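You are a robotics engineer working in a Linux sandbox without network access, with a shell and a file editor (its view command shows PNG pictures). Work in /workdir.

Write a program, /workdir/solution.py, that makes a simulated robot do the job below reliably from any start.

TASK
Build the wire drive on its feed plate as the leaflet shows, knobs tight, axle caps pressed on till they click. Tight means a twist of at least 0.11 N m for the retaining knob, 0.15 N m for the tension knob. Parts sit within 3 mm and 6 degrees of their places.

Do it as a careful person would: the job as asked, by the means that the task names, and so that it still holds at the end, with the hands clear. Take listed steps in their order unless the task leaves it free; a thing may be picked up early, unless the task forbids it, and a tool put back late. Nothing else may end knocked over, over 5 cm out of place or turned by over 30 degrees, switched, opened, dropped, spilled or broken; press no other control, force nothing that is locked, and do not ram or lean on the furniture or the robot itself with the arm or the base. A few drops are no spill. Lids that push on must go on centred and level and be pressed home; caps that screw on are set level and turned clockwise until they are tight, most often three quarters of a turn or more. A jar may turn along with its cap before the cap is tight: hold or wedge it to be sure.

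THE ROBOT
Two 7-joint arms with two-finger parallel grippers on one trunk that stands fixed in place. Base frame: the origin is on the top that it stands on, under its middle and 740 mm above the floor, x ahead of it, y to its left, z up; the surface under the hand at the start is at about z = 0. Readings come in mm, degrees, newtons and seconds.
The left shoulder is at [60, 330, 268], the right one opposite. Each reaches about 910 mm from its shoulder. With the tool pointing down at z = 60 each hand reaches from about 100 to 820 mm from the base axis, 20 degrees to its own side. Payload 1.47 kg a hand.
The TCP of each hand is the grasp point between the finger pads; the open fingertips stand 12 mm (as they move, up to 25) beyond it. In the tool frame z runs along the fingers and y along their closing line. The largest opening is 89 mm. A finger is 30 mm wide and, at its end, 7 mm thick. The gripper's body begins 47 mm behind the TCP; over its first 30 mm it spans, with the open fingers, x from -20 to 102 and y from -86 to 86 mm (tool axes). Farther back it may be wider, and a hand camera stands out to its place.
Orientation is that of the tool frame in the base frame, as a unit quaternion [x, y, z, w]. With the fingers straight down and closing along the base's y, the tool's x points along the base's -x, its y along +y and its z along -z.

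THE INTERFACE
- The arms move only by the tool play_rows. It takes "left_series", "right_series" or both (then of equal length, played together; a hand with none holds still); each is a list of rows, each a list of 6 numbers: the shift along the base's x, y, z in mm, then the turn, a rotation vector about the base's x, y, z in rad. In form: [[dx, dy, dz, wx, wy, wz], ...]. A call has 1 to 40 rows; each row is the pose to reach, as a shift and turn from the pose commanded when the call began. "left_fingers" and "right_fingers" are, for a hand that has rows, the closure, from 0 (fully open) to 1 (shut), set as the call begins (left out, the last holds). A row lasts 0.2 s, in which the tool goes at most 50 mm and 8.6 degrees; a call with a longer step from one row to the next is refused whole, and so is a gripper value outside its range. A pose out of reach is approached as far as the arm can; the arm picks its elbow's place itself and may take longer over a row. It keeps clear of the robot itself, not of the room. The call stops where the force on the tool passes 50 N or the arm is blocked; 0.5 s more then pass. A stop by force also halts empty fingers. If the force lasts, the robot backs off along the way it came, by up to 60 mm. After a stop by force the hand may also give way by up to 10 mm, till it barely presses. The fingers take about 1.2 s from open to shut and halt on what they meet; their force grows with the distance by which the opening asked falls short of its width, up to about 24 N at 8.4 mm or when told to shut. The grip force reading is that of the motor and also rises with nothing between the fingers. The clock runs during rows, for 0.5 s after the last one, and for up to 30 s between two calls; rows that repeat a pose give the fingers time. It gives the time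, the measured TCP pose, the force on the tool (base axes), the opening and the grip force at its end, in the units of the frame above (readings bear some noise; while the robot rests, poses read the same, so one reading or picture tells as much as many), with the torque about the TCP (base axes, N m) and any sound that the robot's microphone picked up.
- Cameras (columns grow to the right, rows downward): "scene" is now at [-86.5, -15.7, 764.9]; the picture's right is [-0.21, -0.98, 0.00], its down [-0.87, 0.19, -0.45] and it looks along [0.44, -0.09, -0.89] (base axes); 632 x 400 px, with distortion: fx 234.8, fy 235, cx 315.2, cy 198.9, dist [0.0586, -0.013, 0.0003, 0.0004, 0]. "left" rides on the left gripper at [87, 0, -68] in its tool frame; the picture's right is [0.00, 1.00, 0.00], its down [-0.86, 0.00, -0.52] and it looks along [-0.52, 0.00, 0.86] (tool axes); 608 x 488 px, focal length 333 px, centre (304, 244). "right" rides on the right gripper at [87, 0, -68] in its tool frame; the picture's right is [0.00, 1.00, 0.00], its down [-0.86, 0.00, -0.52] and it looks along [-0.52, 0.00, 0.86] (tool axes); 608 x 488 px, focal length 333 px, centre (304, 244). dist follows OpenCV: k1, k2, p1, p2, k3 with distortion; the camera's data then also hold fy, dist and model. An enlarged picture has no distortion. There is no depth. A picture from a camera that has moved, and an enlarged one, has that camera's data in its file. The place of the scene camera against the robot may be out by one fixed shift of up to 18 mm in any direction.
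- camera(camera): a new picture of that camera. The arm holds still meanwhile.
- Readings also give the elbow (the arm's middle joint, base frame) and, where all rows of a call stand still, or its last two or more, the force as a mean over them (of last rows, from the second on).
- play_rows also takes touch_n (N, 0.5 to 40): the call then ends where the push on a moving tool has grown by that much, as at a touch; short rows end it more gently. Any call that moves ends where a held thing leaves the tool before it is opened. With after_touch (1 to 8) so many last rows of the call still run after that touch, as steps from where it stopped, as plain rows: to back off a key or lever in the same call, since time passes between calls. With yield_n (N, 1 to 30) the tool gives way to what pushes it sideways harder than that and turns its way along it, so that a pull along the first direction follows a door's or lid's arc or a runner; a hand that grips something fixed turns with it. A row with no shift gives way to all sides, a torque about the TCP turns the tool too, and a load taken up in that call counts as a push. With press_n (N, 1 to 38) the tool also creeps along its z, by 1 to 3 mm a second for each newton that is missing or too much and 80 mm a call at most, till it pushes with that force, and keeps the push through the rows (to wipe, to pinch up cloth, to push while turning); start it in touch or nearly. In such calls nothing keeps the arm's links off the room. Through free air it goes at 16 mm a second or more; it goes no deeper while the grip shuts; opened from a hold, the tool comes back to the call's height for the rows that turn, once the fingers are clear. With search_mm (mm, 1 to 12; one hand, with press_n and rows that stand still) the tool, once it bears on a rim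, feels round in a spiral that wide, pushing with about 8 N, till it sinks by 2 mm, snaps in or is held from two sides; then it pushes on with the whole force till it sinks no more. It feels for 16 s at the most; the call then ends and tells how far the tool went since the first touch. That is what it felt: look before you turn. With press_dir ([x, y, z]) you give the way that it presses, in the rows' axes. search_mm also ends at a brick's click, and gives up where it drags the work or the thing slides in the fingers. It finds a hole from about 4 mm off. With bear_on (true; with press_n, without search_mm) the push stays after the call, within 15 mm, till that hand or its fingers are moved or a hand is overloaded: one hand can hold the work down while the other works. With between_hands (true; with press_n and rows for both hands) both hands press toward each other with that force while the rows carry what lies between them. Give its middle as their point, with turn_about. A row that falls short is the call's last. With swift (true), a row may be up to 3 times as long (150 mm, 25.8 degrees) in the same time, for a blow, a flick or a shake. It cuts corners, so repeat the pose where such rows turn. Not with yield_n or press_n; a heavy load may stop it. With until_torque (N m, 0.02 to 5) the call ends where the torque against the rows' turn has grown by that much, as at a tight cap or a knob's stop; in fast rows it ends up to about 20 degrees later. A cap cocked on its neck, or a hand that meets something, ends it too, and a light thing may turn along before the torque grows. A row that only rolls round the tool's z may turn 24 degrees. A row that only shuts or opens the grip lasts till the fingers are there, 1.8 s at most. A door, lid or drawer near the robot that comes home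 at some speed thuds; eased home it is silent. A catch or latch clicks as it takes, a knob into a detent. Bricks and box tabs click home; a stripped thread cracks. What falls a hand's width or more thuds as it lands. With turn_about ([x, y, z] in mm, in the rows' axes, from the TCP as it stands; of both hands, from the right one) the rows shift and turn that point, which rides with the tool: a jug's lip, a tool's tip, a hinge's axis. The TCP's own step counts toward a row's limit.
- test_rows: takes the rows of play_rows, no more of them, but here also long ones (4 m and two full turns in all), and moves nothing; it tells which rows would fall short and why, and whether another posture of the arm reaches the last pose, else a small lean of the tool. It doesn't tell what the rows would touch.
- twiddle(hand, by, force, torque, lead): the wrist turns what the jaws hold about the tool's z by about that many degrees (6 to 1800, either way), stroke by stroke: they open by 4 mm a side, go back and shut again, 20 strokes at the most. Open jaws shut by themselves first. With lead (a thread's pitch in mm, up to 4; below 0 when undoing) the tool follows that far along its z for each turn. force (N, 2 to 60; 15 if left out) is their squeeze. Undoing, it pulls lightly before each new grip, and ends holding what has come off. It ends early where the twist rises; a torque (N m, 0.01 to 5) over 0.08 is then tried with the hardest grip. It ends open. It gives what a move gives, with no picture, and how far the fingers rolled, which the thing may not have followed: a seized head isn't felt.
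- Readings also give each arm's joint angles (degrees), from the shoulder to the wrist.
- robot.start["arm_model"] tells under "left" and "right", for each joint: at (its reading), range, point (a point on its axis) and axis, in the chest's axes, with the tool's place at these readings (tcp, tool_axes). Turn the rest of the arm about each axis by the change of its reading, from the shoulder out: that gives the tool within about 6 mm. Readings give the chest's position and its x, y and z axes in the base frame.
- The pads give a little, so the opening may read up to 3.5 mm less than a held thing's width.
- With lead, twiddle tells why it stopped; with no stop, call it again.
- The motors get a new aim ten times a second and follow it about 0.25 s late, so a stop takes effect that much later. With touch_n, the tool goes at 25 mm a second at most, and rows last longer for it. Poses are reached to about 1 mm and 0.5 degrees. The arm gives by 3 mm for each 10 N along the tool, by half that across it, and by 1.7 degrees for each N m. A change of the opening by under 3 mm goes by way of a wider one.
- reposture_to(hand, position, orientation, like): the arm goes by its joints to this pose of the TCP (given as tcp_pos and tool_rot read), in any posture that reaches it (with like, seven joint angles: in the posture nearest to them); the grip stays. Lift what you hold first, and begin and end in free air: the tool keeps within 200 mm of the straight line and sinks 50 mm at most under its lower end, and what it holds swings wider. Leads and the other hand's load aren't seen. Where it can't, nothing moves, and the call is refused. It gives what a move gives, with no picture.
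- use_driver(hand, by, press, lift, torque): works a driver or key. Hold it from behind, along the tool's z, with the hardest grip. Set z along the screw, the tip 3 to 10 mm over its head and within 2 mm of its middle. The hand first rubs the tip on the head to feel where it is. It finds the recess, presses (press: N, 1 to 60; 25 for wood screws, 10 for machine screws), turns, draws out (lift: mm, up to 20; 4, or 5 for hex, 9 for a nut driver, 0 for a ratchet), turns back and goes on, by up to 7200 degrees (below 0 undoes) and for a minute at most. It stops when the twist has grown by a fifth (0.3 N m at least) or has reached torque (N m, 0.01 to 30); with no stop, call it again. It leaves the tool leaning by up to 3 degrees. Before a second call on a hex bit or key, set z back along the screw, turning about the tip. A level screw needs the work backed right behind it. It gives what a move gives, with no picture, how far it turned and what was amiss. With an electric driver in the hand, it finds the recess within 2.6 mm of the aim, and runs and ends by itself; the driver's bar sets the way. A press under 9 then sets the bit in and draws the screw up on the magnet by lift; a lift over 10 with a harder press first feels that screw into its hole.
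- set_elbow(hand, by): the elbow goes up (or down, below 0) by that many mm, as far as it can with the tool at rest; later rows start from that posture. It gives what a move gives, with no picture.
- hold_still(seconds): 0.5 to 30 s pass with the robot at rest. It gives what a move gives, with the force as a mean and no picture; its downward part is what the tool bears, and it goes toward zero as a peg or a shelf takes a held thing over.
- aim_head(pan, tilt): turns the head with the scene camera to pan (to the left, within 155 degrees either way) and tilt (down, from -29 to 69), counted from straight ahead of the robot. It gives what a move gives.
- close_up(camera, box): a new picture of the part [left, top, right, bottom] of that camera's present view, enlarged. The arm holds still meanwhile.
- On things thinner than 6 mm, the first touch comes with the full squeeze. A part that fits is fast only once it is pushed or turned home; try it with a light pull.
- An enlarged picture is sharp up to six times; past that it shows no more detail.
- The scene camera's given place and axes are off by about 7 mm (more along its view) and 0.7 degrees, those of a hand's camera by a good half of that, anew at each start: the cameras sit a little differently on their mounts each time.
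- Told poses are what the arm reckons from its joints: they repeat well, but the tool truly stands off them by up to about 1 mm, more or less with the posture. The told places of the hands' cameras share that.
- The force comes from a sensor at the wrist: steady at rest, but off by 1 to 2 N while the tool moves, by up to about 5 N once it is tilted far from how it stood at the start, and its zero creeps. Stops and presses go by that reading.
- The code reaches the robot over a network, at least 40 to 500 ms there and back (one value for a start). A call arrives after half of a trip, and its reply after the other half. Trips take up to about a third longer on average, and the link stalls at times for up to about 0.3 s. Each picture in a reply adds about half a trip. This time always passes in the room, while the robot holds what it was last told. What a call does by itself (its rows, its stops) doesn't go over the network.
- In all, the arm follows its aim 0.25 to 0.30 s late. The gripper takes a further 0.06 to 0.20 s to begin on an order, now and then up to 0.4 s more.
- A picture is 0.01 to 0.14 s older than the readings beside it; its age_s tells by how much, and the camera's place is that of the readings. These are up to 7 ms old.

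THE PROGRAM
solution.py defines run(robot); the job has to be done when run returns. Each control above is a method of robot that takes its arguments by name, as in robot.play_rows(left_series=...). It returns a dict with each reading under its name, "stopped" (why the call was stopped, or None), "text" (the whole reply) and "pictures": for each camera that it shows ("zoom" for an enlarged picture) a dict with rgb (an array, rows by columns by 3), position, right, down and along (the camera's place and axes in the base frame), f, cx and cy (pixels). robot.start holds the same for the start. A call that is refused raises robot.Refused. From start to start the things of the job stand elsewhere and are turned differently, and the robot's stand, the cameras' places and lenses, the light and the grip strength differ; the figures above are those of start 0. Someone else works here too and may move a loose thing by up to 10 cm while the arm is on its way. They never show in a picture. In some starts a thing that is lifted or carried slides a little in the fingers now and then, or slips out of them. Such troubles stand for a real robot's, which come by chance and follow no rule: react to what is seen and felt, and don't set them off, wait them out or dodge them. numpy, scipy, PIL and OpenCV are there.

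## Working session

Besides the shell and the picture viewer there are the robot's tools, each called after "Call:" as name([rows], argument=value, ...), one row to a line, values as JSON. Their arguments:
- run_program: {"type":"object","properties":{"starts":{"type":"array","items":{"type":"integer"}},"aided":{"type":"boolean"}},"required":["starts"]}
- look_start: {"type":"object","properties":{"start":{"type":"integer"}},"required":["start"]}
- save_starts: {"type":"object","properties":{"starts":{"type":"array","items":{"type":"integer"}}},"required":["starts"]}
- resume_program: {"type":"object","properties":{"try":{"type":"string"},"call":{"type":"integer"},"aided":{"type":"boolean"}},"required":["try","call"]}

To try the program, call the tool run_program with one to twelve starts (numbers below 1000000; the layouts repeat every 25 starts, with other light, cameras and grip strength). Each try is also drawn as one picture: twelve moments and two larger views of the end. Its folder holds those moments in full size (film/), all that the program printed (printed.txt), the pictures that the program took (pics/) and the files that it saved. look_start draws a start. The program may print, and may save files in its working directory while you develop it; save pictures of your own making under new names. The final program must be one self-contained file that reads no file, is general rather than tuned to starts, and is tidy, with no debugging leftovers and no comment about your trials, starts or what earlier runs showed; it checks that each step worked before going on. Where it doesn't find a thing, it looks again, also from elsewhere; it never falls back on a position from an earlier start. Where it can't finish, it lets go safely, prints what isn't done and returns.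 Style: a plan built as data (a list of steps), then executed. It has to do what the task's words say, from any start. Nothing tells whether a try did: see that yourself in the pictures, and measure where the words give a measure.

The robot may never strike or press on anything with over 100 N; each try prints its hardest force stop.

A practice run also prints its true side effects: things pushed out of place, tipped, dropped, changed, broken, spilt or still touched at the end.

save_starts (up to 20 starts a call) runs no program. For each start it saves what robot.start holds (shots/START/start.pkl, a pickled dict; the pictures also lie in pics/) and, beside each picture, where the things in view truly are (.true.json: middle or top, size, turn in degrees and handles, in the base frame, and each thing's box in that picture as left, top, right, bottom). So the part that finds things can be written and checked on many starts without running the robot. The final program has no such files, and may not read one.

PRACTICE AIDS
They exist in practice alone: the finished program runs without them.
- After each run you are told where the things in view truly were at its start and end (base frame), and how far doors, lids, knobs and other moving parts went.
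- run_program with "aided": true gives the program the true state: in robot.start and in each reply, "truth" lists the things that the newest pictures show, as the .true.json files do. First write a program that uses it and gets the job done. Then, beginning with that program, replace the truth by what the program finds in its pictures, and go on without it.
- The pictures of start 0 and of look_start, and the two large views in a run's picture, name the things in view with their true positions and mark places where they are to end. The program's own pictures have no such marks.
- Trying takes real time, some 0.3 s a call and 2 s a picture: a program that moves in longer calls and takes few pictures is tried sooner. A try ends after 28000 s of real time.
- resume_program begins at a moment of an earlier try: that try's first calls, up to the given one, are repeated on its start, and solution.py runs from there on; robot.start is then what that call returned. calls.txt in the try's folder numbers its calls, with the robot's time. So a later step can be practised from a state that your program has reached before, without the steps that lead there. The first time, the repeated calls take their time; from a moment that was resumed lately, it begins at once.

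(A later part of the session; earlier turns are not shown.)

```bash
cd /workdir && cat src/40_arm.py src/45_grips.py src/50_plan.py
```

```text
# ---------------------------------------------------------------- the arms

DOWN = turn("y", 180)
ROW_SHIFT, ROW_TURN, ROW_ROLL, MAX_ROWS, SETTLING_ROWS = 44.0, 7.8, 22.0, 40, 2
ROLL_LIMIT = 155.0
SHOULDER_HEIGHT, WRIST_LENGTH, WRIST_OFFSET = 268.0, 247.0, 76.0
SHORTEST_SPAN, LONGEST_SPAN = 138.0, 642.0      # from the shoulder to the wrist's bend
NEAREST, FARTHEST = 200.0, 670.0                # of the wrist from the shoulder's axis, for a look from above
TRAVEL_HEIGHT = 145.0                           # of the TCP of an empty hand
ROLL_RANGE = (30.0, 330.0)
ROUTE_MARGIN = 15.0
MAX_SLANT = 0.65
PARK = (165, 500, 330, 180, 0, 0)      # so far round that its elbow and shoulder leave the middle free


class Setback(Exception):
    """Something did not go as planned; the step may be tried again."""


class Impasse(Exception):
    """The job cannot go on."""


class Obstructed(Setback):
    """The hand did not get where it was sent."""


class OutOfReach(Obstructed):
    """The arm cannot go where it was asked to."""


class Missing(Setback):
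    def __init__(self, part):
        super().__init__(f"the {part.kind.name} is not where it was")
        self.part = part


def thinned(poses, count):
    return [poses[index] for index in np.unique(np.linspace(0, len(poses) - 1, count).round().astype(int))]


@functools.cache
def hand_skin(opening):
    solids = fingers(opening)
    return np.concatenate([solid.skin(3.5 if index % 5 < 2 else 7.0) for index, solid in enumerate(solids)]
                          + [solid.skin(14.0) for solid in HAND_BODY])


def spread_over(poses, points):
    """The points in each of the poses."""
    poses = np.asarray(poses)
    return points @ poses[:, :3, :3].transpose(0, 2, 1) + poses[:, None, :3, 3]


def drawn_back(pose, rise):
    """The tool's pose so much higher on its way down, which is along the fingers unless they lean far."""
    slant = pose[:2, 2] / pose[2, 2]
    return frame((*slant * rise / max(1.0, np.linalg.norm(slant) / MAX_SLANT), rise)) @ pose


def hovering(pose, z=TRAVEL_HEIGHT):
    return drawn_back(pose, max(0.0, z - pose[2, 3]))


def straight(start, goal, step):
    """Poses on the straight way to the goal."""
    shift = goal[:3, 3] - start[:3, 3]
    spin = Rotation.from_matrix(goal[:3, :3] @ start[:3, :3].T).as_rotvec()
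    count = max(1, int(np.ceil(max(np.linalg.norm(shift) / step, np.degrees(np.linalg.norm(spin)) / ROW_TURN))))
    return [frame(start[:3, 3] + shift * share, Rotation.from_rotvec(spin * share).as_matrix() @ start[:3, :3])
            for share in np.linspace(0, 1, count + 1)[1:]]


def wrist_of(pose):
    return pose[:2, 3] - WRIST_LENGTH * pose[:2, 2]


class Arm:
    def __init__(self, robot, side, readings):
        self.robot, self.side, self.readings = robot, side, readings
        self.sign = 1 if side == "left" else -1
        self.shoulder = SHOULDERS[side]
        self.camera = Camera()
        self.plate = None              # the plate's pose as this arm reckons it
        self.refused = []              # poses that proved out of reach
        self.sounds = []
        self.offset = np.zeros(3)      # from the TCP as it is read to the TCP as the camera's place has it

    def reading(self, name):
        return np.asarray(self.readings[f"{self.side}_{name}"], float)

    @property
    def pose(self):
        return frame(self.reading("tcp_pos") + self.offset, Rotation.from_quat(self.reading("tool_rot")).as_matrix())

    @property
    def opening(self):
        return float(self.reading("grip_width"))

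    @property
    def parked(self):
        return np.linalg.norm((self.pose - self.unpolar(PARK))[:3, 3]) < 20

    @property
    def twisted(self):
        return abs(self.reading("joint angles")[2]) > 40

    @property
    def clicked(self):
        """Whether a cap was heard to snap on, and not to pop off again."""
        return self.sounds[-1:] == ["snap"]

    def call(self, control, **arguments):
        try:
            reply = getattr(self.robot, control)(**arguments)
        except self.robot.Refused as refusal:
            raise OutOfReach(f"{control} was refused: {refusal}") from None
        self.readings.update(reply)
        self.sounds += re.findall("snap|pop", str(reply.get("heard", "")))
        return reply

    def polar(self, pose):
        """A pose as this arm sees it: bearing (outward), radius, height, roll of the wrist, and two leans."""
        x, y = pose[:2, 3] - self.shoulder
        bearing = np.degrees(np.arctan2(y, x))
        yaw, side_lean, lean = Rotation.from_matrix((pose @ DOWN)[:3, :3]).as_euler("ZXY", degrees=True)
        return np.array([self.sign * bearing, np.hypot(x, y), pose[2, 3], self.sign * (yaw - bearing) % 360, side_lean, lean])

    def unpolar(self, values):
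        bearing, radius, z, roll, side_lean, lean = values
        return (flat(*self.shoulder, z, self.sign * bearing) @ flat(radius, 0, 0, self.sign * roll)
                @ turn("x", side_lean) @ turn("y", lean) @ DOWN)

    def span(self, pose):
        x, y, z = apply(np.linalg.inv(pose), (*self.shoulder, SHOULDER_HEIGHT))
        return np.hypot(np.hypot(x, y) - WRIST_OFFSET, z + WRIST_LENGTH)

    def strain(self, pose):
        """A cost that is low for a comfortable pose, rises near the arm's limits and is infinite beyond them."""
        own = np.linalg.norm(wrist_of(pose) - self.shoulder)
        other = np.linalg.norm(wrist_of(pose) - self.shoulder * (1, -1))
        roll = self.sign * (yaw_of(pose) - np.degrees(np.arctan2(*(pose[:2, 3] - self.shoulder)[::-1]))) % 360
        slack = np.array([self.span(pose) - SHORTEST_SPAN, LONGEST_SPAN - max(map(self.span, (pose, hovering(pose)))),
                          own - 155, other - 130, 2 * (roll - ROLL_RANGE[0]), 2 * (ROLL_RANGE[1] - roll)])
        cost = np.inf if slack.min() < 0 else np.exp(-slack / 30) @ (2, 1, 1, 8, 1, 1) + own / 1000
        for refused in self.refused:
            apart = np.linalg.norm(wrist_of(refused) - wrist_of(pose)) + abs(refused[2, 3] - pose[2, 3])
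            turned = abs(wrap(yaw_of(refused) - yaw_of(pose)))
            cost += np.inf if apart < 8 and turned < 15 else np.exp(-(apart / 40) ** 2) * (1 + 4 * np.exp(-(turned / 45) ** 2))
        return float(cost)

    @contextlib.contextmanager
    def bound_for(self, pose):
        """Notes the pose as one to shun if the hand fails to get there."""
        try:
            yield
        except Obstructed:
            self.refused.append(pose)
            raise

    def easiest(self, options):
        return min(((cost + self.strain(pose), pose) for cost, pose in options), key=lambda pair: pair[0],
                   default=(np.inf, None))

    def arc(self, start, goal):
        """Poses from start to goal that go round the shoulder and never wind the wrist past its stop."""
        a, b = self.polar(start), self.polar(goal)
        change = b - a
        shift = np.linalg.norm([np.radians(change[0]) * max(a[1], b[1]), change[1], change[2]])
        angle = abs(change[0] + change[3]) + np.hypot(change[4], change[5])
        count = int(np.ceil(max(shift / ROW_SHIFT, angle / ROW_TURN)))
        return [self.unpolar(a + change * (index + 1) / count) for index in range(count)]

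    def within_reach(self, pose):
        values = self.polar(pose)
        radius = np.linalg.norm(wrist_of(pose) - self.shoulder)
        values[1] += np.clip(radius, NEAREST, FARTHEST) - radius
        return self.unpolar(values)

    def backed(self, pose, length):
        """The pose shifted towards the open space in front of the robot."""
        way = (self.unpolar((-35, 400, 0, 0, 0, 0)) - pose)[:3, 3] * (1, 1, 0)
        return frame(way * min(1.0, length / (np.linalg.norm(way) + 1e-9))) @ pose

    @staticmethod
    def gap(poses, solids, opening):
        skin = np.concatenate([solid.skin(16.0) for solid in HAND_BODY + fingers(opening)])
        return distance(solids, spread_over(poses, skin), 60.0).min()

    def routes(self, start, goal, solids, opening):
        """Arcs that keep the hand off the solids, each with its least gap; some back into the open before they turn."""
        margin = min(ROUTE_MARGIN, self.gap([start, goal], solids, opening) - 2)
        for first, last in sorted(itertools.product((0, 70, 150), repeat=2), key=sum):
            stops = [start, self.backed(start, first), self.backed(goal, last), goal]
            path = [pose for a, b in zip(stops, stops[1:]) if not np.allclose(a, b) for pose in self.arc(a, b)] or [goal]
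            if (gap := self.gap(path, solids, opening)) > margin:
                yield path, gap

    def shoulder_solid(self):
        """The housing that stands out sideways from the shoulder."""
        return box(-62, 62, 0, -125 * self.sign, 195, 345).at(flat(*self.shoulder, 0, self.sign * PARK[0]))

    def untwist(self):
        """Brings the elbow back over the line from the shoulder to the hand."""
        angles, pose = self.reading("joint angles"), self.pose
        if self.twisted:
            bearing, _, _, roll, _, _ = self.polar(pose)
            self.call("reposture_to", hand=self.side, position=list(self.reading("tcp_pos")),
                      orientation=list(Rotation.from_matrix(pose[:3, :3]).as_quat()),
                      like=[-bearing, angles[1], 0, angles[3], 0, angles[5], roll - 180])

    def rows(self, poses):
        """The poses as shifts and turns from here; a turn goes on growing past the half circle."""
        here, spin, rows = self.pose, np.zeros(3), []
        for pose in poses:
            short = Rotation.from_matrix(pose[:3, :3] @ here[:3, :3].T).as_rotvec()
            spin = min(short, short * (1 - 2 * np.pi / max(np.linalg.norm(short), 0.1)),
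                       key=lambda other: np.linalg.norm(other - spin))
            rows.append([*map(float, pose[:3, 3] - here[:3, 3]), *map(float, spin)])
        return {f"{self.side}_series": rows}

    def reaches(self, poses):
        return "fall short" not in self.robot.test_rows(**self.rows(thinned(poses, MAX_ROWS)))["text"]

    def play(self, poses, opening=None, **options):
        """Moves through the poses, and tells why it was stopped, if it was."""
        if opening is not None:
            options[f"{self.side}_fingers"] = float(np.clip(1 - opening / FULL_OPENING, 0, 1))
        return self.call("play_rows", **self.rows(poses), **options)["stopped"]

    def follow(self, path, opening=None):
        path = path + SETTLING_ROWS * path[-1:]
        for poses in np.array_split(path, -(-len(path) // MAX_ROWS)):
            if stopped := self.play(poses, opening):
                raise Obstructed(f"the {self.side} hand was stopped: {stopped}")
            if np.linalg.norm(self.pose[:3, 3] - poses[-1][:3, 3]) > 3 and "out of reach" in self.readings["text"]:
                raise OutOfReach(f"the {self.side} hand fell short")

    def move(self, goal, opening=None, step=ROW_SHIFT):
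        self.follow(straight(self.pose, goal, step), opening)

    def rise(self, goal):
        """Goes up to this pose or, where the arm cannot, to one as high that lies farther out in the open."""
        try:
            self.move(goal, step=22)
        except OutOfReach:
            ways_out = (straight(self.pose, self.backed(goal, length), 22) for length in (30, 60, 120))
            if not (path := next(filter(self.reaches, ways_out), None)):
                raise
            self.follow(path)

    def feel(self, goal, force, step=5.0):
        """Moves straight to the goal unless the hand meets something, and tells whether it did."""
        stopped = self.play(straight(self.pose, goal, step), touch_n=force)
        if stopped and "as much as was asked" not in stopped:
            raise Obstructed(f"the {self.side} hand was stopped: {stopped}")
        return bool(stopped)

    def search(self):
        """Feels round for the hole, then takes the push off again."""
        self.play([self.pose], press_n=10, search_mm=4, press_dir=[0, 0, -1])
        self.move(raised(self.pose, 0.5))

    def stroke(self, place, way, opening, most=360.0):
        """Sets the fingers and rolls the upright hand about this place, clockwise for a `way` of 1. Tells how far."""
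        sweep = np.clip(ROLL_LIMIT + way * self.sign * self.reading("joint angles")[6], 0, most)
        yaw, angles = yaw_of(self.pose), np.linspace(0, sweep, int(sweep // ROW_ROLL) + 2)
        if stopped := self.play([flat(*place, yaw - way * angle) @ DOWN for angle in (0, *angles)], opening):
            raise Obstructed(f"the {self.side} hand was stopped: {stopped}")
        return sweep

    def set_fingers(self, opening):
        self.play([self.pose], opening)

    def view(self, picture):
        view = View(picture, self.camera, self.opening)
        self.offset = view.tool[:3, 3] - self.reading("tcp_pos")
        return view

    def look(self):
        return self.view(self.robot.camera(camera=self.side)["pictures"][self.side])

    def look_at(self, points, border):
        """An enlarged picture of these points and `border` mm round them."""
        eye = self.pose @ CAMERA_IN_TOOL @ twist(self.camera.mount)
        local = apply(np.linalg.inv(eye), points)
        picture = self.robot.start["pictures"][self.side]
        size = np.array(np.shape(picture["rgb"])[1::-1], float)
        pixels = (picture["cx"], picture["cy"]) + picture["f"] * local[:, :2] / local[:, 2:]
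        half = (np.ptp(pixels, axis=0) / 2 + border * picture["f"] / local[:, 2].min()) / size
        half = np.clip(half.max(), 1 / 12, 1 / 2) * size
        middle = np.clip((pixels.min(0) + pixels.max(0)) / 2, half, size - half)
        reply = self.robot.close_up(camera=self.side, box=[*map(float, middle - half), *map(float, middle + half)])
        return self.view(reply["pictures"]["zoom"])


# ---------------------------------------------------------------- ways to hold a part

@dataclass(eq=False)
class Grip:
    """The tool's pose in a part's frame, the part's width between the fingers, and how poor a hold that is."""
    tool: np.ndarray
    width: float
    lean: float
    gap: float             # between each finger and the part as the hand comes down
    cost: float
    firm: bool = False     # good for fitting the part, not only for shifting it on the bench
    turned: object = None  # for a fallen part, the tool's pose as it sets the part down in its next lie

    @property
    def opening(self):
        return self.width + 2 * self.gap


WIDE_GAP, NARROW_GAP, RELEASE_GAP = 4.0, 2.2, 1.7
STEEPEST_LEAN = 60
LEANS = (0, -7, 7, -14, 14, -20, 20, -26, 26, -33, 33, 45, STEEPEST_LEAN)      # above 0 the camera goes up


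def grips(width, place, depth, yaws=(0,), slides=(0, -5, 5, -9, 9, -13), cost=0.0, firm=True):
    """Holds with the fingertips at `place`, `depth` below the top of the faces that they squeeze, or higher up."""
    found = []
    for yaw, slide, lean, rise, gap in itertools.product(yaws, slides, LEANS, (0, depth - 6), (WIDE_GAP, NARROW_GAP)):
        lift = rise + (16 + slide) * np.sin(np.radians(abs(lean)))
        if lift < depth - 3.5 and (abs(slide) < 10 or abs(lean) >= 20):
            tool = (raised(flat(*place, yaw), lift) @ turn("y", lean) @ DOWN
                    @ frame((slide if lean < 0 else -slide, 0, -fingertip(width))))
            poorness = cost + min(abs(slide) / 9, 1) ** 2 + abs(lean) / 12 + lift / depth + 3 * (gap < WIDE_GAP)
            found.append(Grip(tool, width, lean, gap, poorness, firm and not lean and not rise))
    return found


GUIDE_GRIPS = (grips(12, (0, 0, 17), 19, (0, 180)) + grips(16, (0, 0, 24), 12, (90, 270), cost=1)
               + grips(12, (0, 0, 3), 33, (0, 180), slides=(0, 5, 9, 13), cost=1))
GRIPS = {LEVER: (grips(20, (19, 0, 2), 8, (0, 180), slides=(0, -5, 5))
                 + [grip for x in (3, -12, -26, 32) for grip in grips(20, (x, 0, 2), 8, (0, 180), slides=(0, -9), cost=1)]
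                 + grips(10, (31.1, 0, 14), 20, range(0, 360, 30), slides=(0, -8, 8), cost=6, firm=False)),
         INLET: GUIDE_GRIPS,
         CENTRE: GUIDE_GRIPS,
         OUTLET: GUIDE_GRIPS,
         GEAR: grips(39, (0, 0, 2), 8),
         PINION: grips(18, (0, 0, 13), 12),
         DRIVE_ROLLER: grips(40, (0, 0, 3), 13),
         PRESSURE_ROLLER: grips(40, (0, 0, 7.5), 8.5) + grips(40, (0, 0, 3), 13, cost=0.5),
         CAP: grips(18, (0, 0, 3), 11),
         RETAINING_KNOB: grips(27, (0, 0, 5), 11) + grips(27, (0, 0, 2), 14, slides=(0, -5, 5), cost=1),
         TENSION_KNOB: grips(24, (0, 0, 28), 12),
         GUARD: ([grip for x in (-31, 31) for grip in grips(20, (x, 0, 12), 18, (0, 180), slides=(0,))]
                 + [grip for x in (-38, 38) for grip in grips(20, (x, 0, 12), 18, (0, 180), slides=(0,), cost=1.5)])}


def pinches(lie, yaw, lean):
    """Holds on two opposite sides of a fallen part, for a tool that is turned and leant like this."""
    skin = np.vstack([solid.skin(1.5) for solid in lie.solids])
    for x, z in itertools.product(np.arange(-36, 37, 2), (2, 5, 9, 15, 24)):
        tips = turn("z", yaw) @ frame((x, 0, z + 16 * np.sin(np.radians(abs(lean))))) @ turn("y", lean) @ DOWN
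        local = apply(np.linalg.inv(tips), skin)
        pressed = local[(np.abs(local[:, 0]) < 15) & (local[:, 2] < -0.5)]
        if not len(pressed):
            continue
        between = local[(np.abs(local[:, 0]) < 18) & (local[:, 2] < 2), 1]
        sides = [pressed[np.abs(pressed[:, 1] - y) < 0.1][:, ::2] for y in (between.min(), between.max())]
        width = round(np.ptp(between))
        if all(map(len, sides)) and 9 < width < FULL_OPENING - 4:
            common = np.minimum(*(side.max(0) for side in sides)) - np.maximum(*(side.min(0) for side in sides))
            if common.min() >= 0 and np.linalg.norm(common) > 5:
                tool = tips @ frame((0, (between.min() + between.max()) / 2, -fingertip(width)))
                cost = 30 / min(np.linalg.norm(common), 20) + abs(lean) / 12 + (abs(x) + z) / 20 + 3 * (width > 70)
                yield Grip(tool, width, lean, min(WIDE_GAP, (FULL_OPENING - width) / 2), cost)


@functools.cache
def shifting_grips(kind):
    """The holds in which a part can be carried as it lies; for a fallen one the best and the outermost of each sort."""
    if kind in GRIPS:
        return GRIPS[kind]
    found = []
    for yaw, lean in itertools.product(range(0, kind.period or 1, 90), (0, -14, 14, -26, 26, 45)):
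        if sort := sorted(pinches(kind, yaw, lean), key=lambda grip: grip.cost):
            sort = [grip for grip in sort if grip.cost < sort[0].cost + 2.5]
            found += {sort[0], *(end(sort, key=lambda grip: grip.tool[:3, 0] @ grip.tool[:3, 3]) for end in (min, max))}
    return found


@functools.cache
def turning_grips(lie):
    """The holds in which a fallen part can be turned far enough, with the fingers staying clear of the bench."""
    found, change = [], lie.tilt - lie.next_tilt
    for lean in (0, -10, -20, -30):
        angle, sort = min(change, STEEPEST_LEAN - lean), []
        points = apply(turn("y", angle), np.vstack(lie.corners))
        standing = frame((-points[:, 0].mean(), 0, -points[:, 2].min())) @ turn("y", angle)
        for grip in pinches(lie, 0, lean) if angle >= lie.least_turn else ():
            grip.turned = standing @ grip.tool
            clearance = apply(grip.turned, [(x, 0, fingertip(grip.width)) for x in (-16, 16)])[:, 2].min()
            grip.cost += (change - angle) / 8 + max(0.0, 2 - clearance)
            sort += [grip] * bool(clearance > -1)
        found += sorted(sort, key=lambda grip: grip.cost)[:3]
    return found


def crowding(poses, opening, solids, least):
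    """For each pose of the hand, a cost for coming near the solids; infinite where a gap is under `least`."""
    points, cost = spread_over(poses, hand_skin(opening)), np.zeros(len(poses))
    low, high = points.min((0, 1)), points.max((0, 1))
    for solid in solids:
        extent, middle = np.abs(solid.pose[:3, :3]) @ solid.half + 12, solid.pose[:3, 3]
        if (middle + extent > low).all() and (middle - extent < high).all():
            near = points[..., 2] < middle[2] + extent[2]
            for axis in (0, 1):
                near &= np.abs(points[..., axis] - middle[axis]) < extent[axis]
            gaps = np.full(near.shape, np.inf)
            gaps[near] = solid.distance(points[near])
            gaps = gaps.min(1)
            cost += np.where(gaps < least, np.inf, 3 * np.exp(-(np.maximum(gaps, least) - least) / 2))
    return cost


def holds(kind, pose, grip, opening, solids, least):
    """The tool poses that give this grip on a part in this pose, each with its cost."""
    poses = [pose @ turn("z", yaw) @ grip.tool for yaw in np.arange(0, 360, kind.period or 10)]
    options = [(cost, tool) for cost, tool in zip(crowding(poses, opening, solids, least), poses) if np.isfinite(cost)]
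    for rise in (8, 16, 26, 38) if grip.lean else ():
        if options:
            costs = crowding([drawn_back(tool, rise) for _, tool in options], opening, solids, least)
            options = list(itertools.compress(options, np.isfinite(costs)))
    return options


# ---------------------------------------------------------------- the plan

@dataclass(eq=False)
class Step:
    """One part to fit. Heights are above the plate."""
    picture: int           # its number in the leaflet
    kind: Kind
    seat: np.ndarray       # in the plate's frame
    entry: float           # where the part's underside first meets its pin or socket
    on_axle: bool = False  # the seat moves with the play of a lever
    click: bool = False
    torque: float = 0.0    # N m
    thread: float = 0.0    # how far above its seat it rests before it is turned

    @property
    def name(self):
        side = {-1: " on the wire-in side", 0: "", 1: " on the torch side"}[int(np.sign(self.seat[0, 3]))]
        return f"step {self.picture}: {self.kind.name}{side}"


def pair(picture, kind, place, z, entry, **finish):
    return [Step(picture, kind, flat(side * place[0], place[1], z, 90 + 90 * side), entry, **finish) for side in (-1, 1)]


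PLAN = [*pair(2, LEVER, PIVOT, 0, 21.8),
        Step(3, INLET, flat(-OUTER_SOCKET, WIRE_LINE, 0, 0), 10),
        Step(3, CENTRE, flat(0, WIRE_LINE, 0, 0), 10),
        Step(3, OUTLET, flat(OUTER_SOCKET, WIRE_LINE, 0, 180), 10),
        *pair(4, GEAR, SHAFT, 0, 36.2),
        Step(4, PINION, flat(*MOTOR_SHAFT, 0), 19.6),
        *pair(5, DRIVE_ROLLER, SHAFT, 10, 36.2),
        *pair(6, PRESSURE_ROLLER, AXLE, 10, 34, on_axle=True),
        *pair(7, CAP, AXLE, 27, 34, on_axle=True, click=True),
        *pair(8, RETAINING_KNOB, SHAFT, 26, 36.2, torque=0.11, thread=6.2),
        *pair(9, TENSION_KNOB, STUD, 10, 21.8, torque=0.15, thread=6.2),
        Step(10, GUARD, flat(0, GUARD_PIN[1], 0), 17.7)]
```

```bash
cd /workdir && sed -n 1,330p src/60_job.py
```

```text
# ---------------------------------------------------------------- the job

CARRY_HEIGHT = 118.0       # of the underside of a part in the hand
SURVEYS = ([(bearing, 420, 310, 180, 0, 22) for bearing in (65, 22, -20, -58)],
           [(bearing, 330, 330, 180, 0, 15) for bearing in (40, 0, -40, -65)])
CALIBRATION_STOPS = ((55, 70), (140, -15), (220, 70), (305, -15), (260, 40), (180, 10), (100, 40), (70, 0))
RELAXING_HEIGHT = 260.0
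ATTEMPTS = 8
TWISTING_HEIGHT = 38.0     # of the fingertips over the plate, where they sweep clear of the guides
THREAD_PITCH = 1.0
SEATING_TOLERANCE = 1.8
CAP_ENGAGED = 4.0          # a cap that is no higher than this over its seat has its axle in it
TORQUE_MARGIN = 1.7
ORDINARY_COST = 3.0        # of a pick and a seating with room to spare
WORST_PICK = 9.0
SLIDES = (0, 2, -2, 4, -4, 6, -6, 8)      # of a part along the fingers


@dataclass(eq=False)
class Load:
    """A part in a hand."""
    arm: Arm
    part: Part
    grip: Grip
    held: np.ndarray       # its pose in the tool's frame

    @property
    def pose(self):
        return self.arm.pose @ self.held

    @property
    def gripped(self):
        return -4.5 < self.arm.opening - self.grip.width < 2.5

    def tool_for(self, pose):
        return pose @ np.linalg.inv(self.held)

    def track(self, view):
        """Finds in the picture how far the part has slid along the fingers."""
        kind, fits = self.part.kind, []
        if not self.gripped:
            raise Setback(f"the {kind.name} has slipped out")
        for slide in SLIDES:
            start = view.tool @ frame((0, 0, slide)) @ self.held
            pose, share = measure(view, kind.edges, start, (0.2, 0.2, 2, 0.7, 0.7, 1 if kind.period else 0),
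                                  placed(kind.solids, start))
            fits.append((share - abs(slide) / 100, pose))
            if share > 0.85:
                break
        share, pose = max(fits, key=lambda fit: fit[0])
        log('   TRACK', kind.name, (np.linalg.inv(view.tool) @ pose - self.held)[:3, 3], round(share, 2))
        if share > 0.5:
            self.held = np.linalg.inv(view.tool) @ pose


class Job:
    def __init__(self, robot):
        readings = dict(robot.start)
        self.robot = robot
        self.arms = [Arm(robot, side, readings) for side in SHOULDERS]
        self.bench = Bench()
        self.plate = self.leaflet = None
        self.loose = []         # the parts on the bench
        self.done = []          # the steps
        self.load = None
        self.active = self.arms[0]

    # -------- what stands where

    def leaflet_solids(self):
        return placed(LEAFLET_SOLIDS, self.leaflet) if self.leaflet is not None else []

    def tall_solids(self, arm):
        return KEEP_OUT + self.leaflet_solids() + [other.shoulder_solid() for other in self.arms if other is not arm]

    def assembly(self):
        """The plate with the parts on it, in its own frame."""
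        return PLATE_SOLIDS + [solid for step in self.done for solid in placed(step.kind.solids, step.seat)]

    def fixed_solids(self):
        return ROBOT_SOLIDS + self.leaflet_solids() + placed(self.assembly(), self.plate)

    def solids(self, but=None):
        return self.fixed_solids() + [solid for part in self.loose if part is not but for solid in part.solids]

    def in_region(self, place):
        if self.leaflet is not None:
            across, behind, _ = apply(np.linalg.inv(self.leaflet), place)
            if abs(across) < LEAFLET_HALF_WIDTH and behind > 0:
                return False
        return abs(apply(np.linalg.inv(self.plate), place)[0]) < 580 and -60 < place[0] < 760

    def take_stock(self, views):
        """Strikes off the loose parts that these views show to be gone, and adds those that were missing."""
        for part in list(self.loose):
            ratings = [rating for view in views if (rating := rate(view, part, self.solids(part), 3.0))]
            if ratings and max(rating.score for rating in ratings) < 0.3:
                self.loose.remove(part)
        for part in find_parts(views, self.fixed_solids(), self.in_region):
            rivals = [other for other in self.loose if overlap(part, other)]
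            if self.missing(part.kind) > 0 and all(other.kind is not part.kind and other.score < part.score for other in rivals):
                self.loose = [other for other in self.loose if other not in rivals] + [part]
        for part in self.loose:
            orient(part, views, self.solids(part))

    # -------- getting about

    def make_way(self, arm):
        for other in self.arms:
            if other is not arm and not other.parked:
                self.swing(other, other.unpolar(PARK))
                other.untwist()

    def travel(self, arm, goal, opening=None):
        """Takes the hand to a pose in the air above the work, with the other hand out of its way."""
        self.make_way(arm)
        self.active = arm
        self.swing(arm, goal, opening)

    def swing(self, arm, goal, opening=None):
        if arm.pose[2, 3] < TRAVEL_HEIGHT - 5:
            arm.rise(hovering(arm.pose))
        for path, gap in arm.routes(arm.pose, goal, self.tall_solids(arm), max(arm.opening, opening or 0)):
            if gap > 45 or arm.reaches(path):
                return arm.follow(path, opening)
        raise OutOfReach(f"the {arm.side} hand has no clear way")

    def relax(self, arm):
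        if arm.twisted:
            arm.move(at_height(arm.pose, RELAXING_HEIGHT))
            arm.untwist()

    def can_visit(self, arm, pose, above):
        """Whether the hand, as wide as it is now, can get to `above` and go down from there to this pose."""
        descent = straight(above, raised(pose, -2), 13)
        for path, _ in arm.routes(hovering(arm.pose), above, self.tall_solids(arm), arm.opening):
            return arm.reaches(thinned(path, MAX_ROWS - len(descent)) + descent)
        return False

    # -------- looking round

    def views_from(self, arm, poses):
        """A picture from each of the poses that the arm gets to."""
        for pose in poses:
            try:
                self.travel(arm, pose, FULL_OPENING)
            except OutOfReach:
                continue
            yield arm.look()

    def survey(self):
        views = []
        for arm in self.arms:
            self.swing(arm, arm.unpolar(PARK), FULL_OPENING)
        for stops in SURVEYS:
            for arm in self.arms:
                views += self.views_from(arm, [arm.unpolar(stop) for stop in stops])
            self.plate = find_plate(views)
            if self.plate is not None:
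                break
        else:
            raise Impasse("the feed plate was not found")
        for view in views:
            self.bench.add(view)
        self.leaflet = self.bench.find_leaflet(self.plate)
        for arm in sorted(self.arms, key=lambda arm: -np.linalg.norm(arm.shoulder - self.plate[:2, 3])):
            views += self.calibrate(arm)
        if not self.working_arms():
            raise Impasse("no camera could be set on the plate")
        self.take_stock([view for view in views if any(view.camera is arm.camera for arm in self.working_arms())])
        for kind in KINDS:
            self.search(kind, kind.count, (1,))

    def calibrate(self, arm):
        """Learns the camera's mount and the plate's place from views all round the plate, and gives these views."""
        bearing, poses, views = arm.polar(self.plate @ DOWN)[0], [], []
        for roll, aside in CALIBRATION_STOPS:
            pose = at_height(arm.unpolar((bearing, 0, 0, roll, 0, 0)), PLATE_HEIGHT + 115)
            pose[:2, 3] = self.plate[:2, 3] + aside * pose[:2, 0]
            poses.append(arm.within_reach(pose))
        for view in self.views_from(arm, poses):
            views.append(view)
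            if len(views) >= 4 and (result := calibrate(views, self.plate)):
                arm.camera.mount, arm.plate = result
                self.plate = arm.plate
                break
        return views

    def working_arms(self):
        return [arm for arm in self.arms if arm.plate is not None]

    def lookouts(self, arm, place):
        """Poses from which this arm's camera sees the bench round this place."""
        bearing, radius = arm.polar(frame(place) @ DOWN)[:2]
        for roll in sorted((60, 180, 300), key=lambda roll: abs(roll - arm.polar(arm.pose)[3])):
            pose = arm.within_reach(arm.unpolar((bearing, radius, 230, roll, 0, 15)))
            for length in (0, 70, 140):
                if arm.gap([arm.backed(pose, length)], self.tall_solids(arm), FULL_OPENING) > 15:
                    if np.linalg.norm(arm.backed(pose, length)[:2, 3] - place[:2]) < 170:
                        yield arm.backed(pose, length)
                    break

    def parts(self, kind):
        return [part for part in self.loose if part.kind is kind]

    def missing(self, kind):
        return kind.count - sum(thing.kind is kind for thing in self.loose + self.done)

    def look_round(self, kind, place, tries):
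        """Looks at the bench round this place from several sides, until the parts of this kind are accounted for."""
        for arm in sorted(self.working_arms(), key=lambda arm: arm.parked * 200 + np.linalg.norm(arm.shoulder - place[:2])):
            for view in self.views_from(arm, self.lookouts(arm, place)):
                self.bench.add(view)
                self.take_stock([view])
                tries -= 1
                if not tries or (self.missing(kind) <= 0 and all(part.oriented for part in self.parts(kind))):
                    return

    def search(self, kind, count, rounds):
        """Searches the bench until so many loose parts of this kind are known; each round takes its number of looks."""
        places = apply(self.plate, [(x, 0, -PLATE_HEIGHT) for x in (0, 220, -220, 440, -440)])
        for tries, place, x in itertools.product(rounds, places, (170, 470)):
            if len(self.parts(kind)) < count:
                self.look_round(kind, np.array([x, place[1], 0]), tries)

    def stock(self, kind):
        """The loose parts of this kind, with a new look where there is none or it is unclear how one points."""
        for part in self.parts(kind):
            if not part.oriented:
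                self.look_round(kind, part.place, 5)
        self.search(kind, 1, (1, 3))
        if not self.parts(kind):
            raise Impasse(f"no {kind.name} was found")
        return self.parts(kind)

    # -------- choosing a hold

    def choose(self, parts, grips, seat_options=None):
        """The arm, part, grip and the tool's poses at the bench and at the seat that leave the most room. Or None."""
        worst = WORST_PICK if seat_options else np.inf
        seat_options = functools.cache(seat_options or (lambda grip: None))
        pick_options = functools.cache(
            lambda part, grip: holds(part.kind, part.pose, grip, grip.opening, self.solids(part) + KEEP_OUT, 1.5))
        for _ in range(15):
            least, best = np.inf, None
            for grip in sorted(grips, key=lambda grip: grip.cost):
                if grip.cost + ORDINARY_COST > least:
                    break
                for part, arm in itertools.product(parts if seat_options(grip) != [] else [], self.working_arms()):
                    options = [arm.easiest(poses) for poses in (pick_options(part, grip), seat_options(grip)) if poses is not None]
                    cost = grip.cost + sum(cost for cost, _ in options) + 1.2 * arm.parked
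                    if cost < least and options[0][0] < worst:
                        least, best = cost, (arm, part, grip, *(pose for _, pose in options))
            if best is None:
                return None
            arm, part, grip, *poses = best
            self.make_way(arm)
            arm.set_fingers(grip.opening)
            log('   choice', arm.side, 'cost %.1f grip %.1f' % (least, grip.cost), *map(pose_text, poses))
            refused = next((pose for pose in poses if not self.can_visit(arm, pose, hovering(pose))), None)
            if refused is None:
                return best
            arm.refused.append(refused)
        return None

    # -------- picking up and putting down

    def locate(self, view, part, doubt, radius, least):
        """Brings the pose of a loose part up to date."""
        kind, solids = part.kind, self.solids(part)
        pose, share = measure(view, kind.edges, part.pose, lying_flat(kind, doubt), solids, radius,
                              (-6, -3, 0, 3, 6) if kind.period and doubt > 1 else (0,))
        if share < least or colour_share(view, kind, pose, solids) < 0.3:
            raise Missing(part)
        part.pose = pose

    def pick(self, arm, part, grip, tool):
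        kind, hold = part.kind, grip.tool
        part.pose = tool @ np.linalg.inv(hold)
        clear = kind.height - apply(hold, (0, 0, fingertip(grip.width)))[2] + 16 * np.sin(np.radians(abs(grip.lean)))
        with arm.bound_for(tool):
            self.travel(arm, hovering(tool), grip.opening)
            self.locate(arm.look(), part, 2, 8, 0.35)
            arm.move(drawn_back(part.pose @ hold, clear + 28), step=20)
            self.locate(arm.look_at(apply(part.pose, kind.edges[:, 0]), 6), part, 1, 3, 0.5)
            if not np.isfinite(crowding([part.pose @ hold], grip.opening, self.solids(part), 0.5)[0]):
                raise Setback(f"the {kind.name} has less room round it than it seemed")
            arm.move(drawn_back(part.pose @ hold, clear + 4), step=10)
            if grip.gap < WIDE_GAP:
                arm.move(drawn_back(part.pose @ hold, clear + 2))
            if arm.feel(part.pose @ hold, 5):
                raise Obstructed(f"the fingers met something beside the {kind.name}")
        arm.set_fingers(0)
        load = Load(arm, part, grip, np.linalg.inv(arm.pose) @ part.pose)
        if not load.gripped:
            raise Missing(part)
        self.loose.remove(part)
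        self.load = load
        load.held[1, 3] = np.linalg.inv(hold)[1, 3]
        pose, _ = measure(arm.look_at(apply(load.pose, kind.edges[:, 0]), 4), kind.edges, load.pose, lying_flat(kind, 1),
                          placed(kind.solids, load.pose))
        load.held = np.linalg.inv(arm.pose) @ pose
        self.lift(load)

    def lift(self, load):
        """Lifts a part off the bench; one that stands under the plate's rim is drawn out first."""
        arm, around = load.arm, self.solids() + [UNDER_PLATE.at(self.plate)]
        skin = np.vstack([solid.skin(4.0) for solid in placed(load.part.kind.solids, load.pose)])
        if distance(around[-1:], skin).min() < 3:
            shifts = [flat(0, 0, 1.5, angle) @ (length, 0, 0, 1) for length in (5, 9, 14, 20) for angle in range(0, 360, 20)]
            poses = [frame(shift[:3]) @ arm.pose for shift in shifts]
            gaps = np.array([min(distance(around, skin + shift[:3]).min(), 5) for shift in shifts])
            costs = np.minimum(crowding(poses, arm.opening, self.solids() + KEEP_OUT, 0.5), 20) - 4 * gaps
            arm.move(poses[np.argmin(costs + np.linalg.norm(shifts, axis=1) / 10)], step=5)
        arm.rise(drawn_back(arm.pose, CARRY_HEIGHT))

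    def free_places(self):
        """Places on the bare bench, each with a cost for being near other things."""
        places = np.array([(x, y, 0.0) for x in range(200, 500, 20) for y in range(-500, 501, 20)])
        around = places[:, None] + ring(45, 0)
        room = distance(self.solids() + KEEP_OUT + [UNDER_PLATE.at(self.plate)], places + (0, 0, 5), 150.0)
        usable = (self.bench.bare(around).mean(1) > 0.7) & (room > 55)
        far = np.linalg.norm(places - self.plate[:3, 3], axis=1)
        return sorted(zip((150 / room + far / 300)[usable], places[usable]), key=lambda pair: pair[0])

    def put_down(self):
        """Sets the held part on a free place on the bench."""
        load, arm, options = self.load, self.load.arm, []
```

```bash
cd /workdir && sed -n 330,580p src/60_job.py; cat dev_tail.py dev_main.py
```

```text
        load, arm, options = self.load, self.load.arm, []
        for cost, place in self.free_places()[:60]:
            poses = [load.tool_for(flat(*place, yaw)) for yaw in range(0, 360, 45)]
            options += zip(cost + crowding(poses, load.grip.width + 2 * WIDE_GAP, self.solids(), 4.0), poses)
        for _ in range(12):
            cost, tool = arm.easiest(options)
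            if not np.isfinite(cost):
                break
            if self.can_visit(arm, tool, raised(tool, CARRY_HEIGHT)):
                with arm.bound_for(tool):
                    self.travel(arm, raised(tool, CARRY_HEIGHT))
                    arm.move(raised(tool, 50), step=25)
                return self.set_down()
            arm.refused.append(tool)
        arm.refused.clear()
        raise Setback(f"there is no place to put the {load.part.kind.name} down")

    def set_down(self):
        """Lowers the held part until it stands, and leaves it there."""
        load, arm = self.load, self.load.arm
        arm.feel(raised(arm.pose, -load.pose[2, 3] - 8), 4)
        load.part.pose = flat(*load.pose[:2, 3], 0, yaw_of(load.pose))
        self.loose.append(load.part)
        self.let_go(WIDE_GAP)
        self.withdraw(arm)

    def let_go(self, gap):
        self.load.arm.set_fingers(self.load.grip.width + 2 * gap)
        self.load = None

    @staticmethod
    def withdraw(arm):
        arm.rise(hovering(arm.pose, TRAVEL_HEIGHT + 10))

    def make_room(self, parts):
        """Shifts one of these parts to a free place, or else a neighbour that is in the fingers' way."""
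        def apart(other):
            return distance([solid for part in parts for solid in part.solids], other.place[None], 100.0)[0]

        neighbours = sorted((other for other in self.loose if other not in parts and apart(other) < 70), key=apart)
        for group in [parts] + [[other] for other in neighbours]:
            if choice := self.choose(group, GRIPS[group[0].kind]):
                self.pick(*choice)
                return self.put_down()
        for arm in self.arms:
            arm.refused.clear()
        raise Setback(f"there is no way to hold the {parts[0].kind.name}")

    def fetch(self, step):
        """Picks up a part in a hold that suits its seat, first shifting it if it lies awkwardly. Gives that seat."""
        kind, solids = step.kind, self.fixed_solids()

        def seat_options(grip):
            return holds(kind, self.plate @ step.seat, grip, grip.width + 2 * RELEASE_GAP, solids, 0.6)

        for _ in range(4):
            parts = self.stock(kind)
            firm = [grip for grip in GRIPS[kind] if grip.firm]
            if choice := self.choose([part for part in parts if part.oriented], firm, seat_options):
                arm, part, grip, at_bench, at_seat = choice
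                self.pick(arm, part, grip, at_bench)
                return np.linalg.inv(self.plate) @ at_seat @ np.linalg.inv(grip.tool)
            self.make_room(parts)
        raise Setback(f"there is no good hold on the {kind.name}")

    # -------- fitting

    def sight(self, step, seat):
        """From one picture above the seat: where the seat is, and how the part lies in the hand."""
        load, arm, kind = self.load, self.load.arm, step.kind
        plate, part = arm.plate, load.pose
        points = np.vstack([apply(part, kind.edges[:, 0]), apply(plate @ step.seat, circle(30, step.entry - step.seat[2, 3])[:, 0])])
        view = arm.look_at(points, 5)
        solids = placed(self.assembly(), plate) + placed(kind.solids, part)
        plate, _ = measure(view, PLATE_EDGES, plate, (0.8, 0.8, 0.3, 0, 0, 0.1), solids, 2)
        nominal = seen = plate @ seat
        if step.on_axle:
            axle, share = measure(view, circle(3.7, 0), at_height(seen, plate[2, 3] + step.entry), (1, 1, 0, 0, 0, 0), solids, 3)
            seen = at_height(axle, seen[2, 3]) if share > 0.5 else seen
        load.track(view)
        return nominal, seen

    def push(self, step, rest):
        """Pushes the held part down lightly, and tells whether it has come to rest at this height."""
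        load, arm = self.load, self.load.arm
        arm.feel(raised(arm.pose, rest - load.pose[2, 3] - 2), 8, step=3)
        load.track(arm.look_at(apply(load.pose, step.kind.edges[:, 0]), 8))
        short = load.pose[2, 3] - rest
        log('   SHORT', step.name, round(short, 1), arm.sounds)
        return (arm.clicked or short < CAP_ENGAGED) if step.click else short < SEATING_TOLERANCE

    def lower(self, step, seen, search):
        """Brings the held part down on its pin or into its socket, and tells whether it went there."""
        arm, lead = self.load.arm, step.entry - step.seat[2, 3] - step.thread
        goal = raised(self.load.tool_for(seen), step.thread)
        arm.move(raised(goal, lead + 12), step=12)
        for height in (4.5, 3.5, 2.5):
            arm.move(raised(goal, lead + height), step=3)
            if np.linalg.norm((arm.pose - goal)[:2, 3]) < 0.5:
                break
        arm.sounds = []
        if self.push(step, seen[2, 3] + step.thread):
            return True
        if search:
            arm.search()
        return search and self.push(step, seen[2, 3] + step.thread)

    def insert(self, step, seat):
        """Seats the held part, and gives the seat as it was seen. A cap may still want a press."""
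        load, arm = self.load, self.load.arm
        for attempt in range(3):
            self.travel(arm, load.tool_for(at_height(arm.plate @ seat, CARRY_HEIGHT)))
            nominal, seen = self.sight(step, seat)
            if self.lower(step, seen, search=attempt > 0):
                if step.on_axle:
                    arm.move(frame((nominal - seen)[:3, 3] * (1, 1, 0)) @ arm.pose)
                return nominal
            arm.move(raised(arm.pose, CARRY_HEIGHT - load.pose[2, 3]), step=12)
        raise Setback(f"the {step.kind.name} does not go home")

    @staticmethod
    def press_home(step, seat, arm):
        """Presses on a cap with the shut fingers, harder each time, until it clicks or proves to be down."""
        top = flat(*seat[:2, 3], seat[2, 3] + step.kind.height + fingertip(0), yaw_of(arm.pose)) @ DOWN
        arm.move(at_height(arm.pose, top[2, 3] + 12), step=20)
        arm.move(raised(top, 12), 0)
        arm.set_fingers(0)
        for force in (12, 24):
            arm.feel(raised(arm.pose, -24), force, step=2)
            height = arm.pose[2, 3] - top[2, 3]
            log('   PRESSED', round(height, 1), arm.sounds)
            arm.move(at_height(arm.pose, top[2, 3] + 12))
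            if arm.clicked:
                return
        if height > 1:
            raise Impasse(f"the {step.kind.name} does not click")

    def tighten(self, step, seat, arm, width, turns):
        """Runs the knob down by so many turns in a light grip, then twists it until it is tight."""
        place = (*seat[:2, 3], PLATE_HEIGHT + TWISTING_HEIGHT + fingertip(width))
        arm.move(flat(*place, yaw_of(arm.pose)) @ DOWN)
        left = 360.0 * turns
        for _ in range(12):
            if left > 20:
                arm.stroke(place, -1, width + 6)
                left -= arm.stroke(place, 1, width - 3, left)
        for _ in range(5):
            arm.move(flat(*place, yaw_of(arm.pose)) @ DOWN, width + 6)
            reply = arm.call("twiddle", hand=arm.side, by=720, torque=TORQUE_MARGIN * step.torque, lead=THREAD_PITCH)
            if "rose to the torque" in (reply["stopped"] or "") and self.is_seated(step, seat, arm):
                return
        raise Setback(f"the {step.kind.name} does not get tight")

    def is_seated(self, step, seat, arm):
        """Whether the camera, from where it is, shows the part on its seat."""
        kind = step.kind
        view = arm.look_at(apply(seat, kind.edges[:, 0]), 8)
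        pose, share = measure(view, kind.edges, seat, lying_flat(kind, 1), placed(self.assembly(), arm.plate)
                              + placed(kind.solids, seat), 3, (-3, 0, 3) if kind.period else (0,))
        log('   SEATED', step.name, (pose - seat)[:2, 3], round(wrap(yaw_of(pose) - yaw_of(seat)), 1), round(share, 2))
        return (share > 0.55 and np.linalg.norm((pose - seat)[:2, 3]) < 2.2
                and abs(wrap(yaw_of(pose) - yaw_of(seat))) < 5)

    def confirm(self, step, seat, arm):
        for angle in (0, 60, 120):
            roll = arm.polar(arm.pose)[3]
            if angle:
                self.swing(arm, arm.pose @ turn("z", angle * arm.sign * np.sign(roll - 180)))
            if self.is_seated(step, seat, arm):
                return
        raise Setback(f"the {step.kind.name} is not seen on its seat")

    def fit(self, step):
        seat = self.fetch(step)
        arm, width = self.load.arm, self.load.grip.width
        with arm.bound_for(self.load.tool_for(self.plate @ seat)):
            seat = self.insert(step, seat)
        self.let_go(RELEASE_GAP)
        if step.torque:
            self.tighten(step, seat, arm, width, step.thread / THREAD_PITCH - 0.8)
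        if step.click and not arm.clicked:
            self.press_home(step, seat, arm)
            arm.set_fingers(width + 2 * WIDE_GAP)
        self.withdraw(arm)
        if not step.torque:
            self.confirm(step, seat, arm)
        self.done.append(step)
        self.relax(arm)

    # -------- setbacks

    def empty_hand(self):
        """Leaves the working hand empty and in the air."""
        arm = self.active
        if self.load and self.load.gripped:
            arm.rise(raised(arm.pose, max(0.0, CARRY_HEIGHT - self.load.pose[2, 3])))
            return self.put_down()
        self.load = None
        arm.set_fingers(min(arm.opening + 2 * RELEASE_GAP, FULL_OPENING))
        self.withdraw(arm)

    def recover(self, step, setback):
        place = self.active.pose[:3, 3] * (1, 1, 0)
        if isinstance(setback, Missing):
            self.loose.remove(setback.part)
            place = setback.part.place
        self.empty_hand()
        if not isinstance(setback, OutOfReach):
            self.look_round(step.kind, place, 5)

    def carry_out(self, step):
        setback = None
        for arm in self.arms:
            arm.refused.clear()
        for _ in range(ATTEMPTS):
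            try:
                if setback:
                    self.recover(step, setback)
                self.fit(step)
            except Setback as error:
                setback = error
                print(f"{step.name}: {setback}")
            if step in self.done:
                return
        raise Impasse(f"{step.name} failed {ATTEMPTS} times")

    def stand_clear(self):
        for release in (self.empty_hand, self.set_down):
            if self.load:
                with contextlib.suppress(Setback):
                    release()
        for arm in self.arms:
            with contextlib.suppress(Setback):
                arm.move(at_height(arm.pose, max(arm.pose[2, 3], RELAXING_HEIGHT)))


def run(robot):
    job = Job(robot)
    try:
        job.survey()
        for step in PLAN:
            job.carry_out(step)
    except (Setback, Impasse) as error:
        print(f"Stopping: {error}")
    job.stand_clear()
    undone = [step.name for step in PLAN if step not in job.done]
    print("Not done: " + "; ".join(undone) if undone else "The wire drive is built.")


# ================= DEV
import re, pickle, os, time, sys
np.set_printoptions(suppress=True, precision=2, linewidth=200)
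T0=time.time()
class Spy:
    def __init__(s, robot, n=0):
        s.r=robot; s.start=robot.start; s.Refused=robot.Refused; s.n=n; s.truth=None; s.t=0
    def __getattr__(s, name):
        def f(**kw):
            s.n+=1
            try: out=getattr(s.r,name)(**kw)
            except s.Refused as e:
                log('REFUSED',name,e); raise
            s.t=out.get('t',s.t)
            if out.get('truth'): s.truth=out['truth']
            side=kw.get('hand') or ('left' if 'left_series' in kw else 'right')
            if name in('camera','close_up'): log(f'#{s.n}',name,kw['camera'])
            elif name=='test_rows': log(f'#{s.n}',name,re.sub(r'row \d+(, \d+)+ ','',out['text'])[:170])
            else:
                rows=kw.get(side+'_series',[])
                log(f'#{s.n} t{s.t:.0f} r{time.time()-T0:.0f}',name.replace('play_rows',''),side,len(rows),np.round(rows[-1][:3],1) if rows else '',{k:(round(v,2) if isinstance(v,float) else v) for k,v in kw.items() if 'series' not in k and k not in('position','orientation','like')},
                    '->',out.get(side+'_tcp_pos'),'F',out.get(side+'_force'),'Mz',(out.get(side+'_wrist_torque') or [0,0,0])[2],'J',' '.join(str(round(j)) for j in out.get(side+'_joint angles',[])),'w',out.get(side+'_grip_width'),(out.get('stopped') or '')[:90],
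                    {k:v for k,v in out.items() if not k.startswith(('left','right','chest','head','stopped')) and k not in('t','text','stopped','pictures','truth')} or '')
                if name not in('play_rows','reposture_to') or 'press_n' in kw or 'out of reach' in out['text'] or 'ound' in out['text']: log('   TEXT',' | '.join(l for l in out['text'].split('\n') if not l.startswith(('left_','right_','chest','head','t:','left joints allow','right joints allow'))))
            return out
        return f
LOG=None
def log(*a):
    global LOG
    if LOG is None: LOG=open('log.txt','w')
    print(*a,file=LOG,flush=True)
def pose_text(p):
    return '%s yaw %.2f tilt %s'%(p[:3,3].round(2),yaw_of(p),np.degrees(p[:2,2]).round(2))
_measure=measure
NM=[0]
def measure(view,edges,pose,spread,solids=(),*a,**k):
    out,share=_measure(view,edges,pose,spread,solids,*a,**k)
    NM[0]+=1
    m=edges[:,0].mean(0)
    log('   measure',NM[0],sys._getframe(1).f_code.co_name,'d',(apply(out,m)-apply(pose,m)).round(2),'dyaw %.2f'%wrap(yaw_of(out)-yaw_of(pose)),'tilt',np.degrees(out[:2,2]).round(2),'share %.2f'%share,'n',view.sees(apply(pose,edges[:,0]),solids).sum())
    im=view.rgb.copy(); e=edges[view.sees(apply(pose,edges[:,0]),solids)]
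    for p in view.project(apply(out,e[:,0])): cv2.circle(im,(int(p[0]*16),int(p[1]*16)),18,(0,255,0),-1,cv2.LINE_AA,4)
    cv2.imwrite('m%03d.jpg'%NM[0],im[...,::-1])
    return out,share
def save(job,spy):
    st=dict(n=spy.n,plate=job.plate,leaflet=job.leaflet,wood=job.bench.wood,active=job.arms.index(job.active),loose=[(KINDS.index(p.kind),p.pose,p.score,p.nose) for p in job.loose],done=[PLAN.index(s) for s in job.done],
            arms=[(a.camera.mount,a.camera.wood,a.plate) for a in job.arms],pics={k:{**v} for k,v in spy.start['pictures'].items()})
    pickle.dump(st,open('state%02d.pkl'%len(job.done),'wb')); log('== state',len(job.done),'call',spy.n)
def load(robot,path):
    st=pickle.load(open(path,'rb')); spy=Spy(robot,st['n']); spy.start=dict(spy.start); spy.start['pictures']=st['pics']; job=Job(spy)
    job.plate,job.leaflet,job.bench.wood=st['plate'],st['leaflet'],st['wood']
    job.loose=[Part(KINDS[k],*r) for k,*r in st['loose']]; job.done=[PLAN[i] for i in st['done']]
    for a,(m,w,p) in zip(job.arms,st['arms']): a.camera.mount,a.camera.wood,a.plate=m,w,p
    job.active=job.arms[st.get('active',0)]
    return job,spy
_run=run
_carry=Job.carry_out
def carry_out(self,step):
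    if not self.done: log('LOOSE',[(p.kind.name,p.place[:2].round().tolist(),round(p.score,2)) for p in self.loose],'plate',pose_text(self.plate),[a.plate is not None for a in self.arms],'leaflet',None if self.leaflet is None else pose_text(self.leaflet))
    save(self,self.robot); log('=====',step.name)
    return _carry(self,step)
Job.carry_out=carry_out
_print=print
def print(*a,**k):
    if 'file' not in k: log('PRINT',*a)
    _print(*a,**k)
def run(robot):
    _run(Spy(robot)); _print('real %.0f s'%(time.time()-T0))
```

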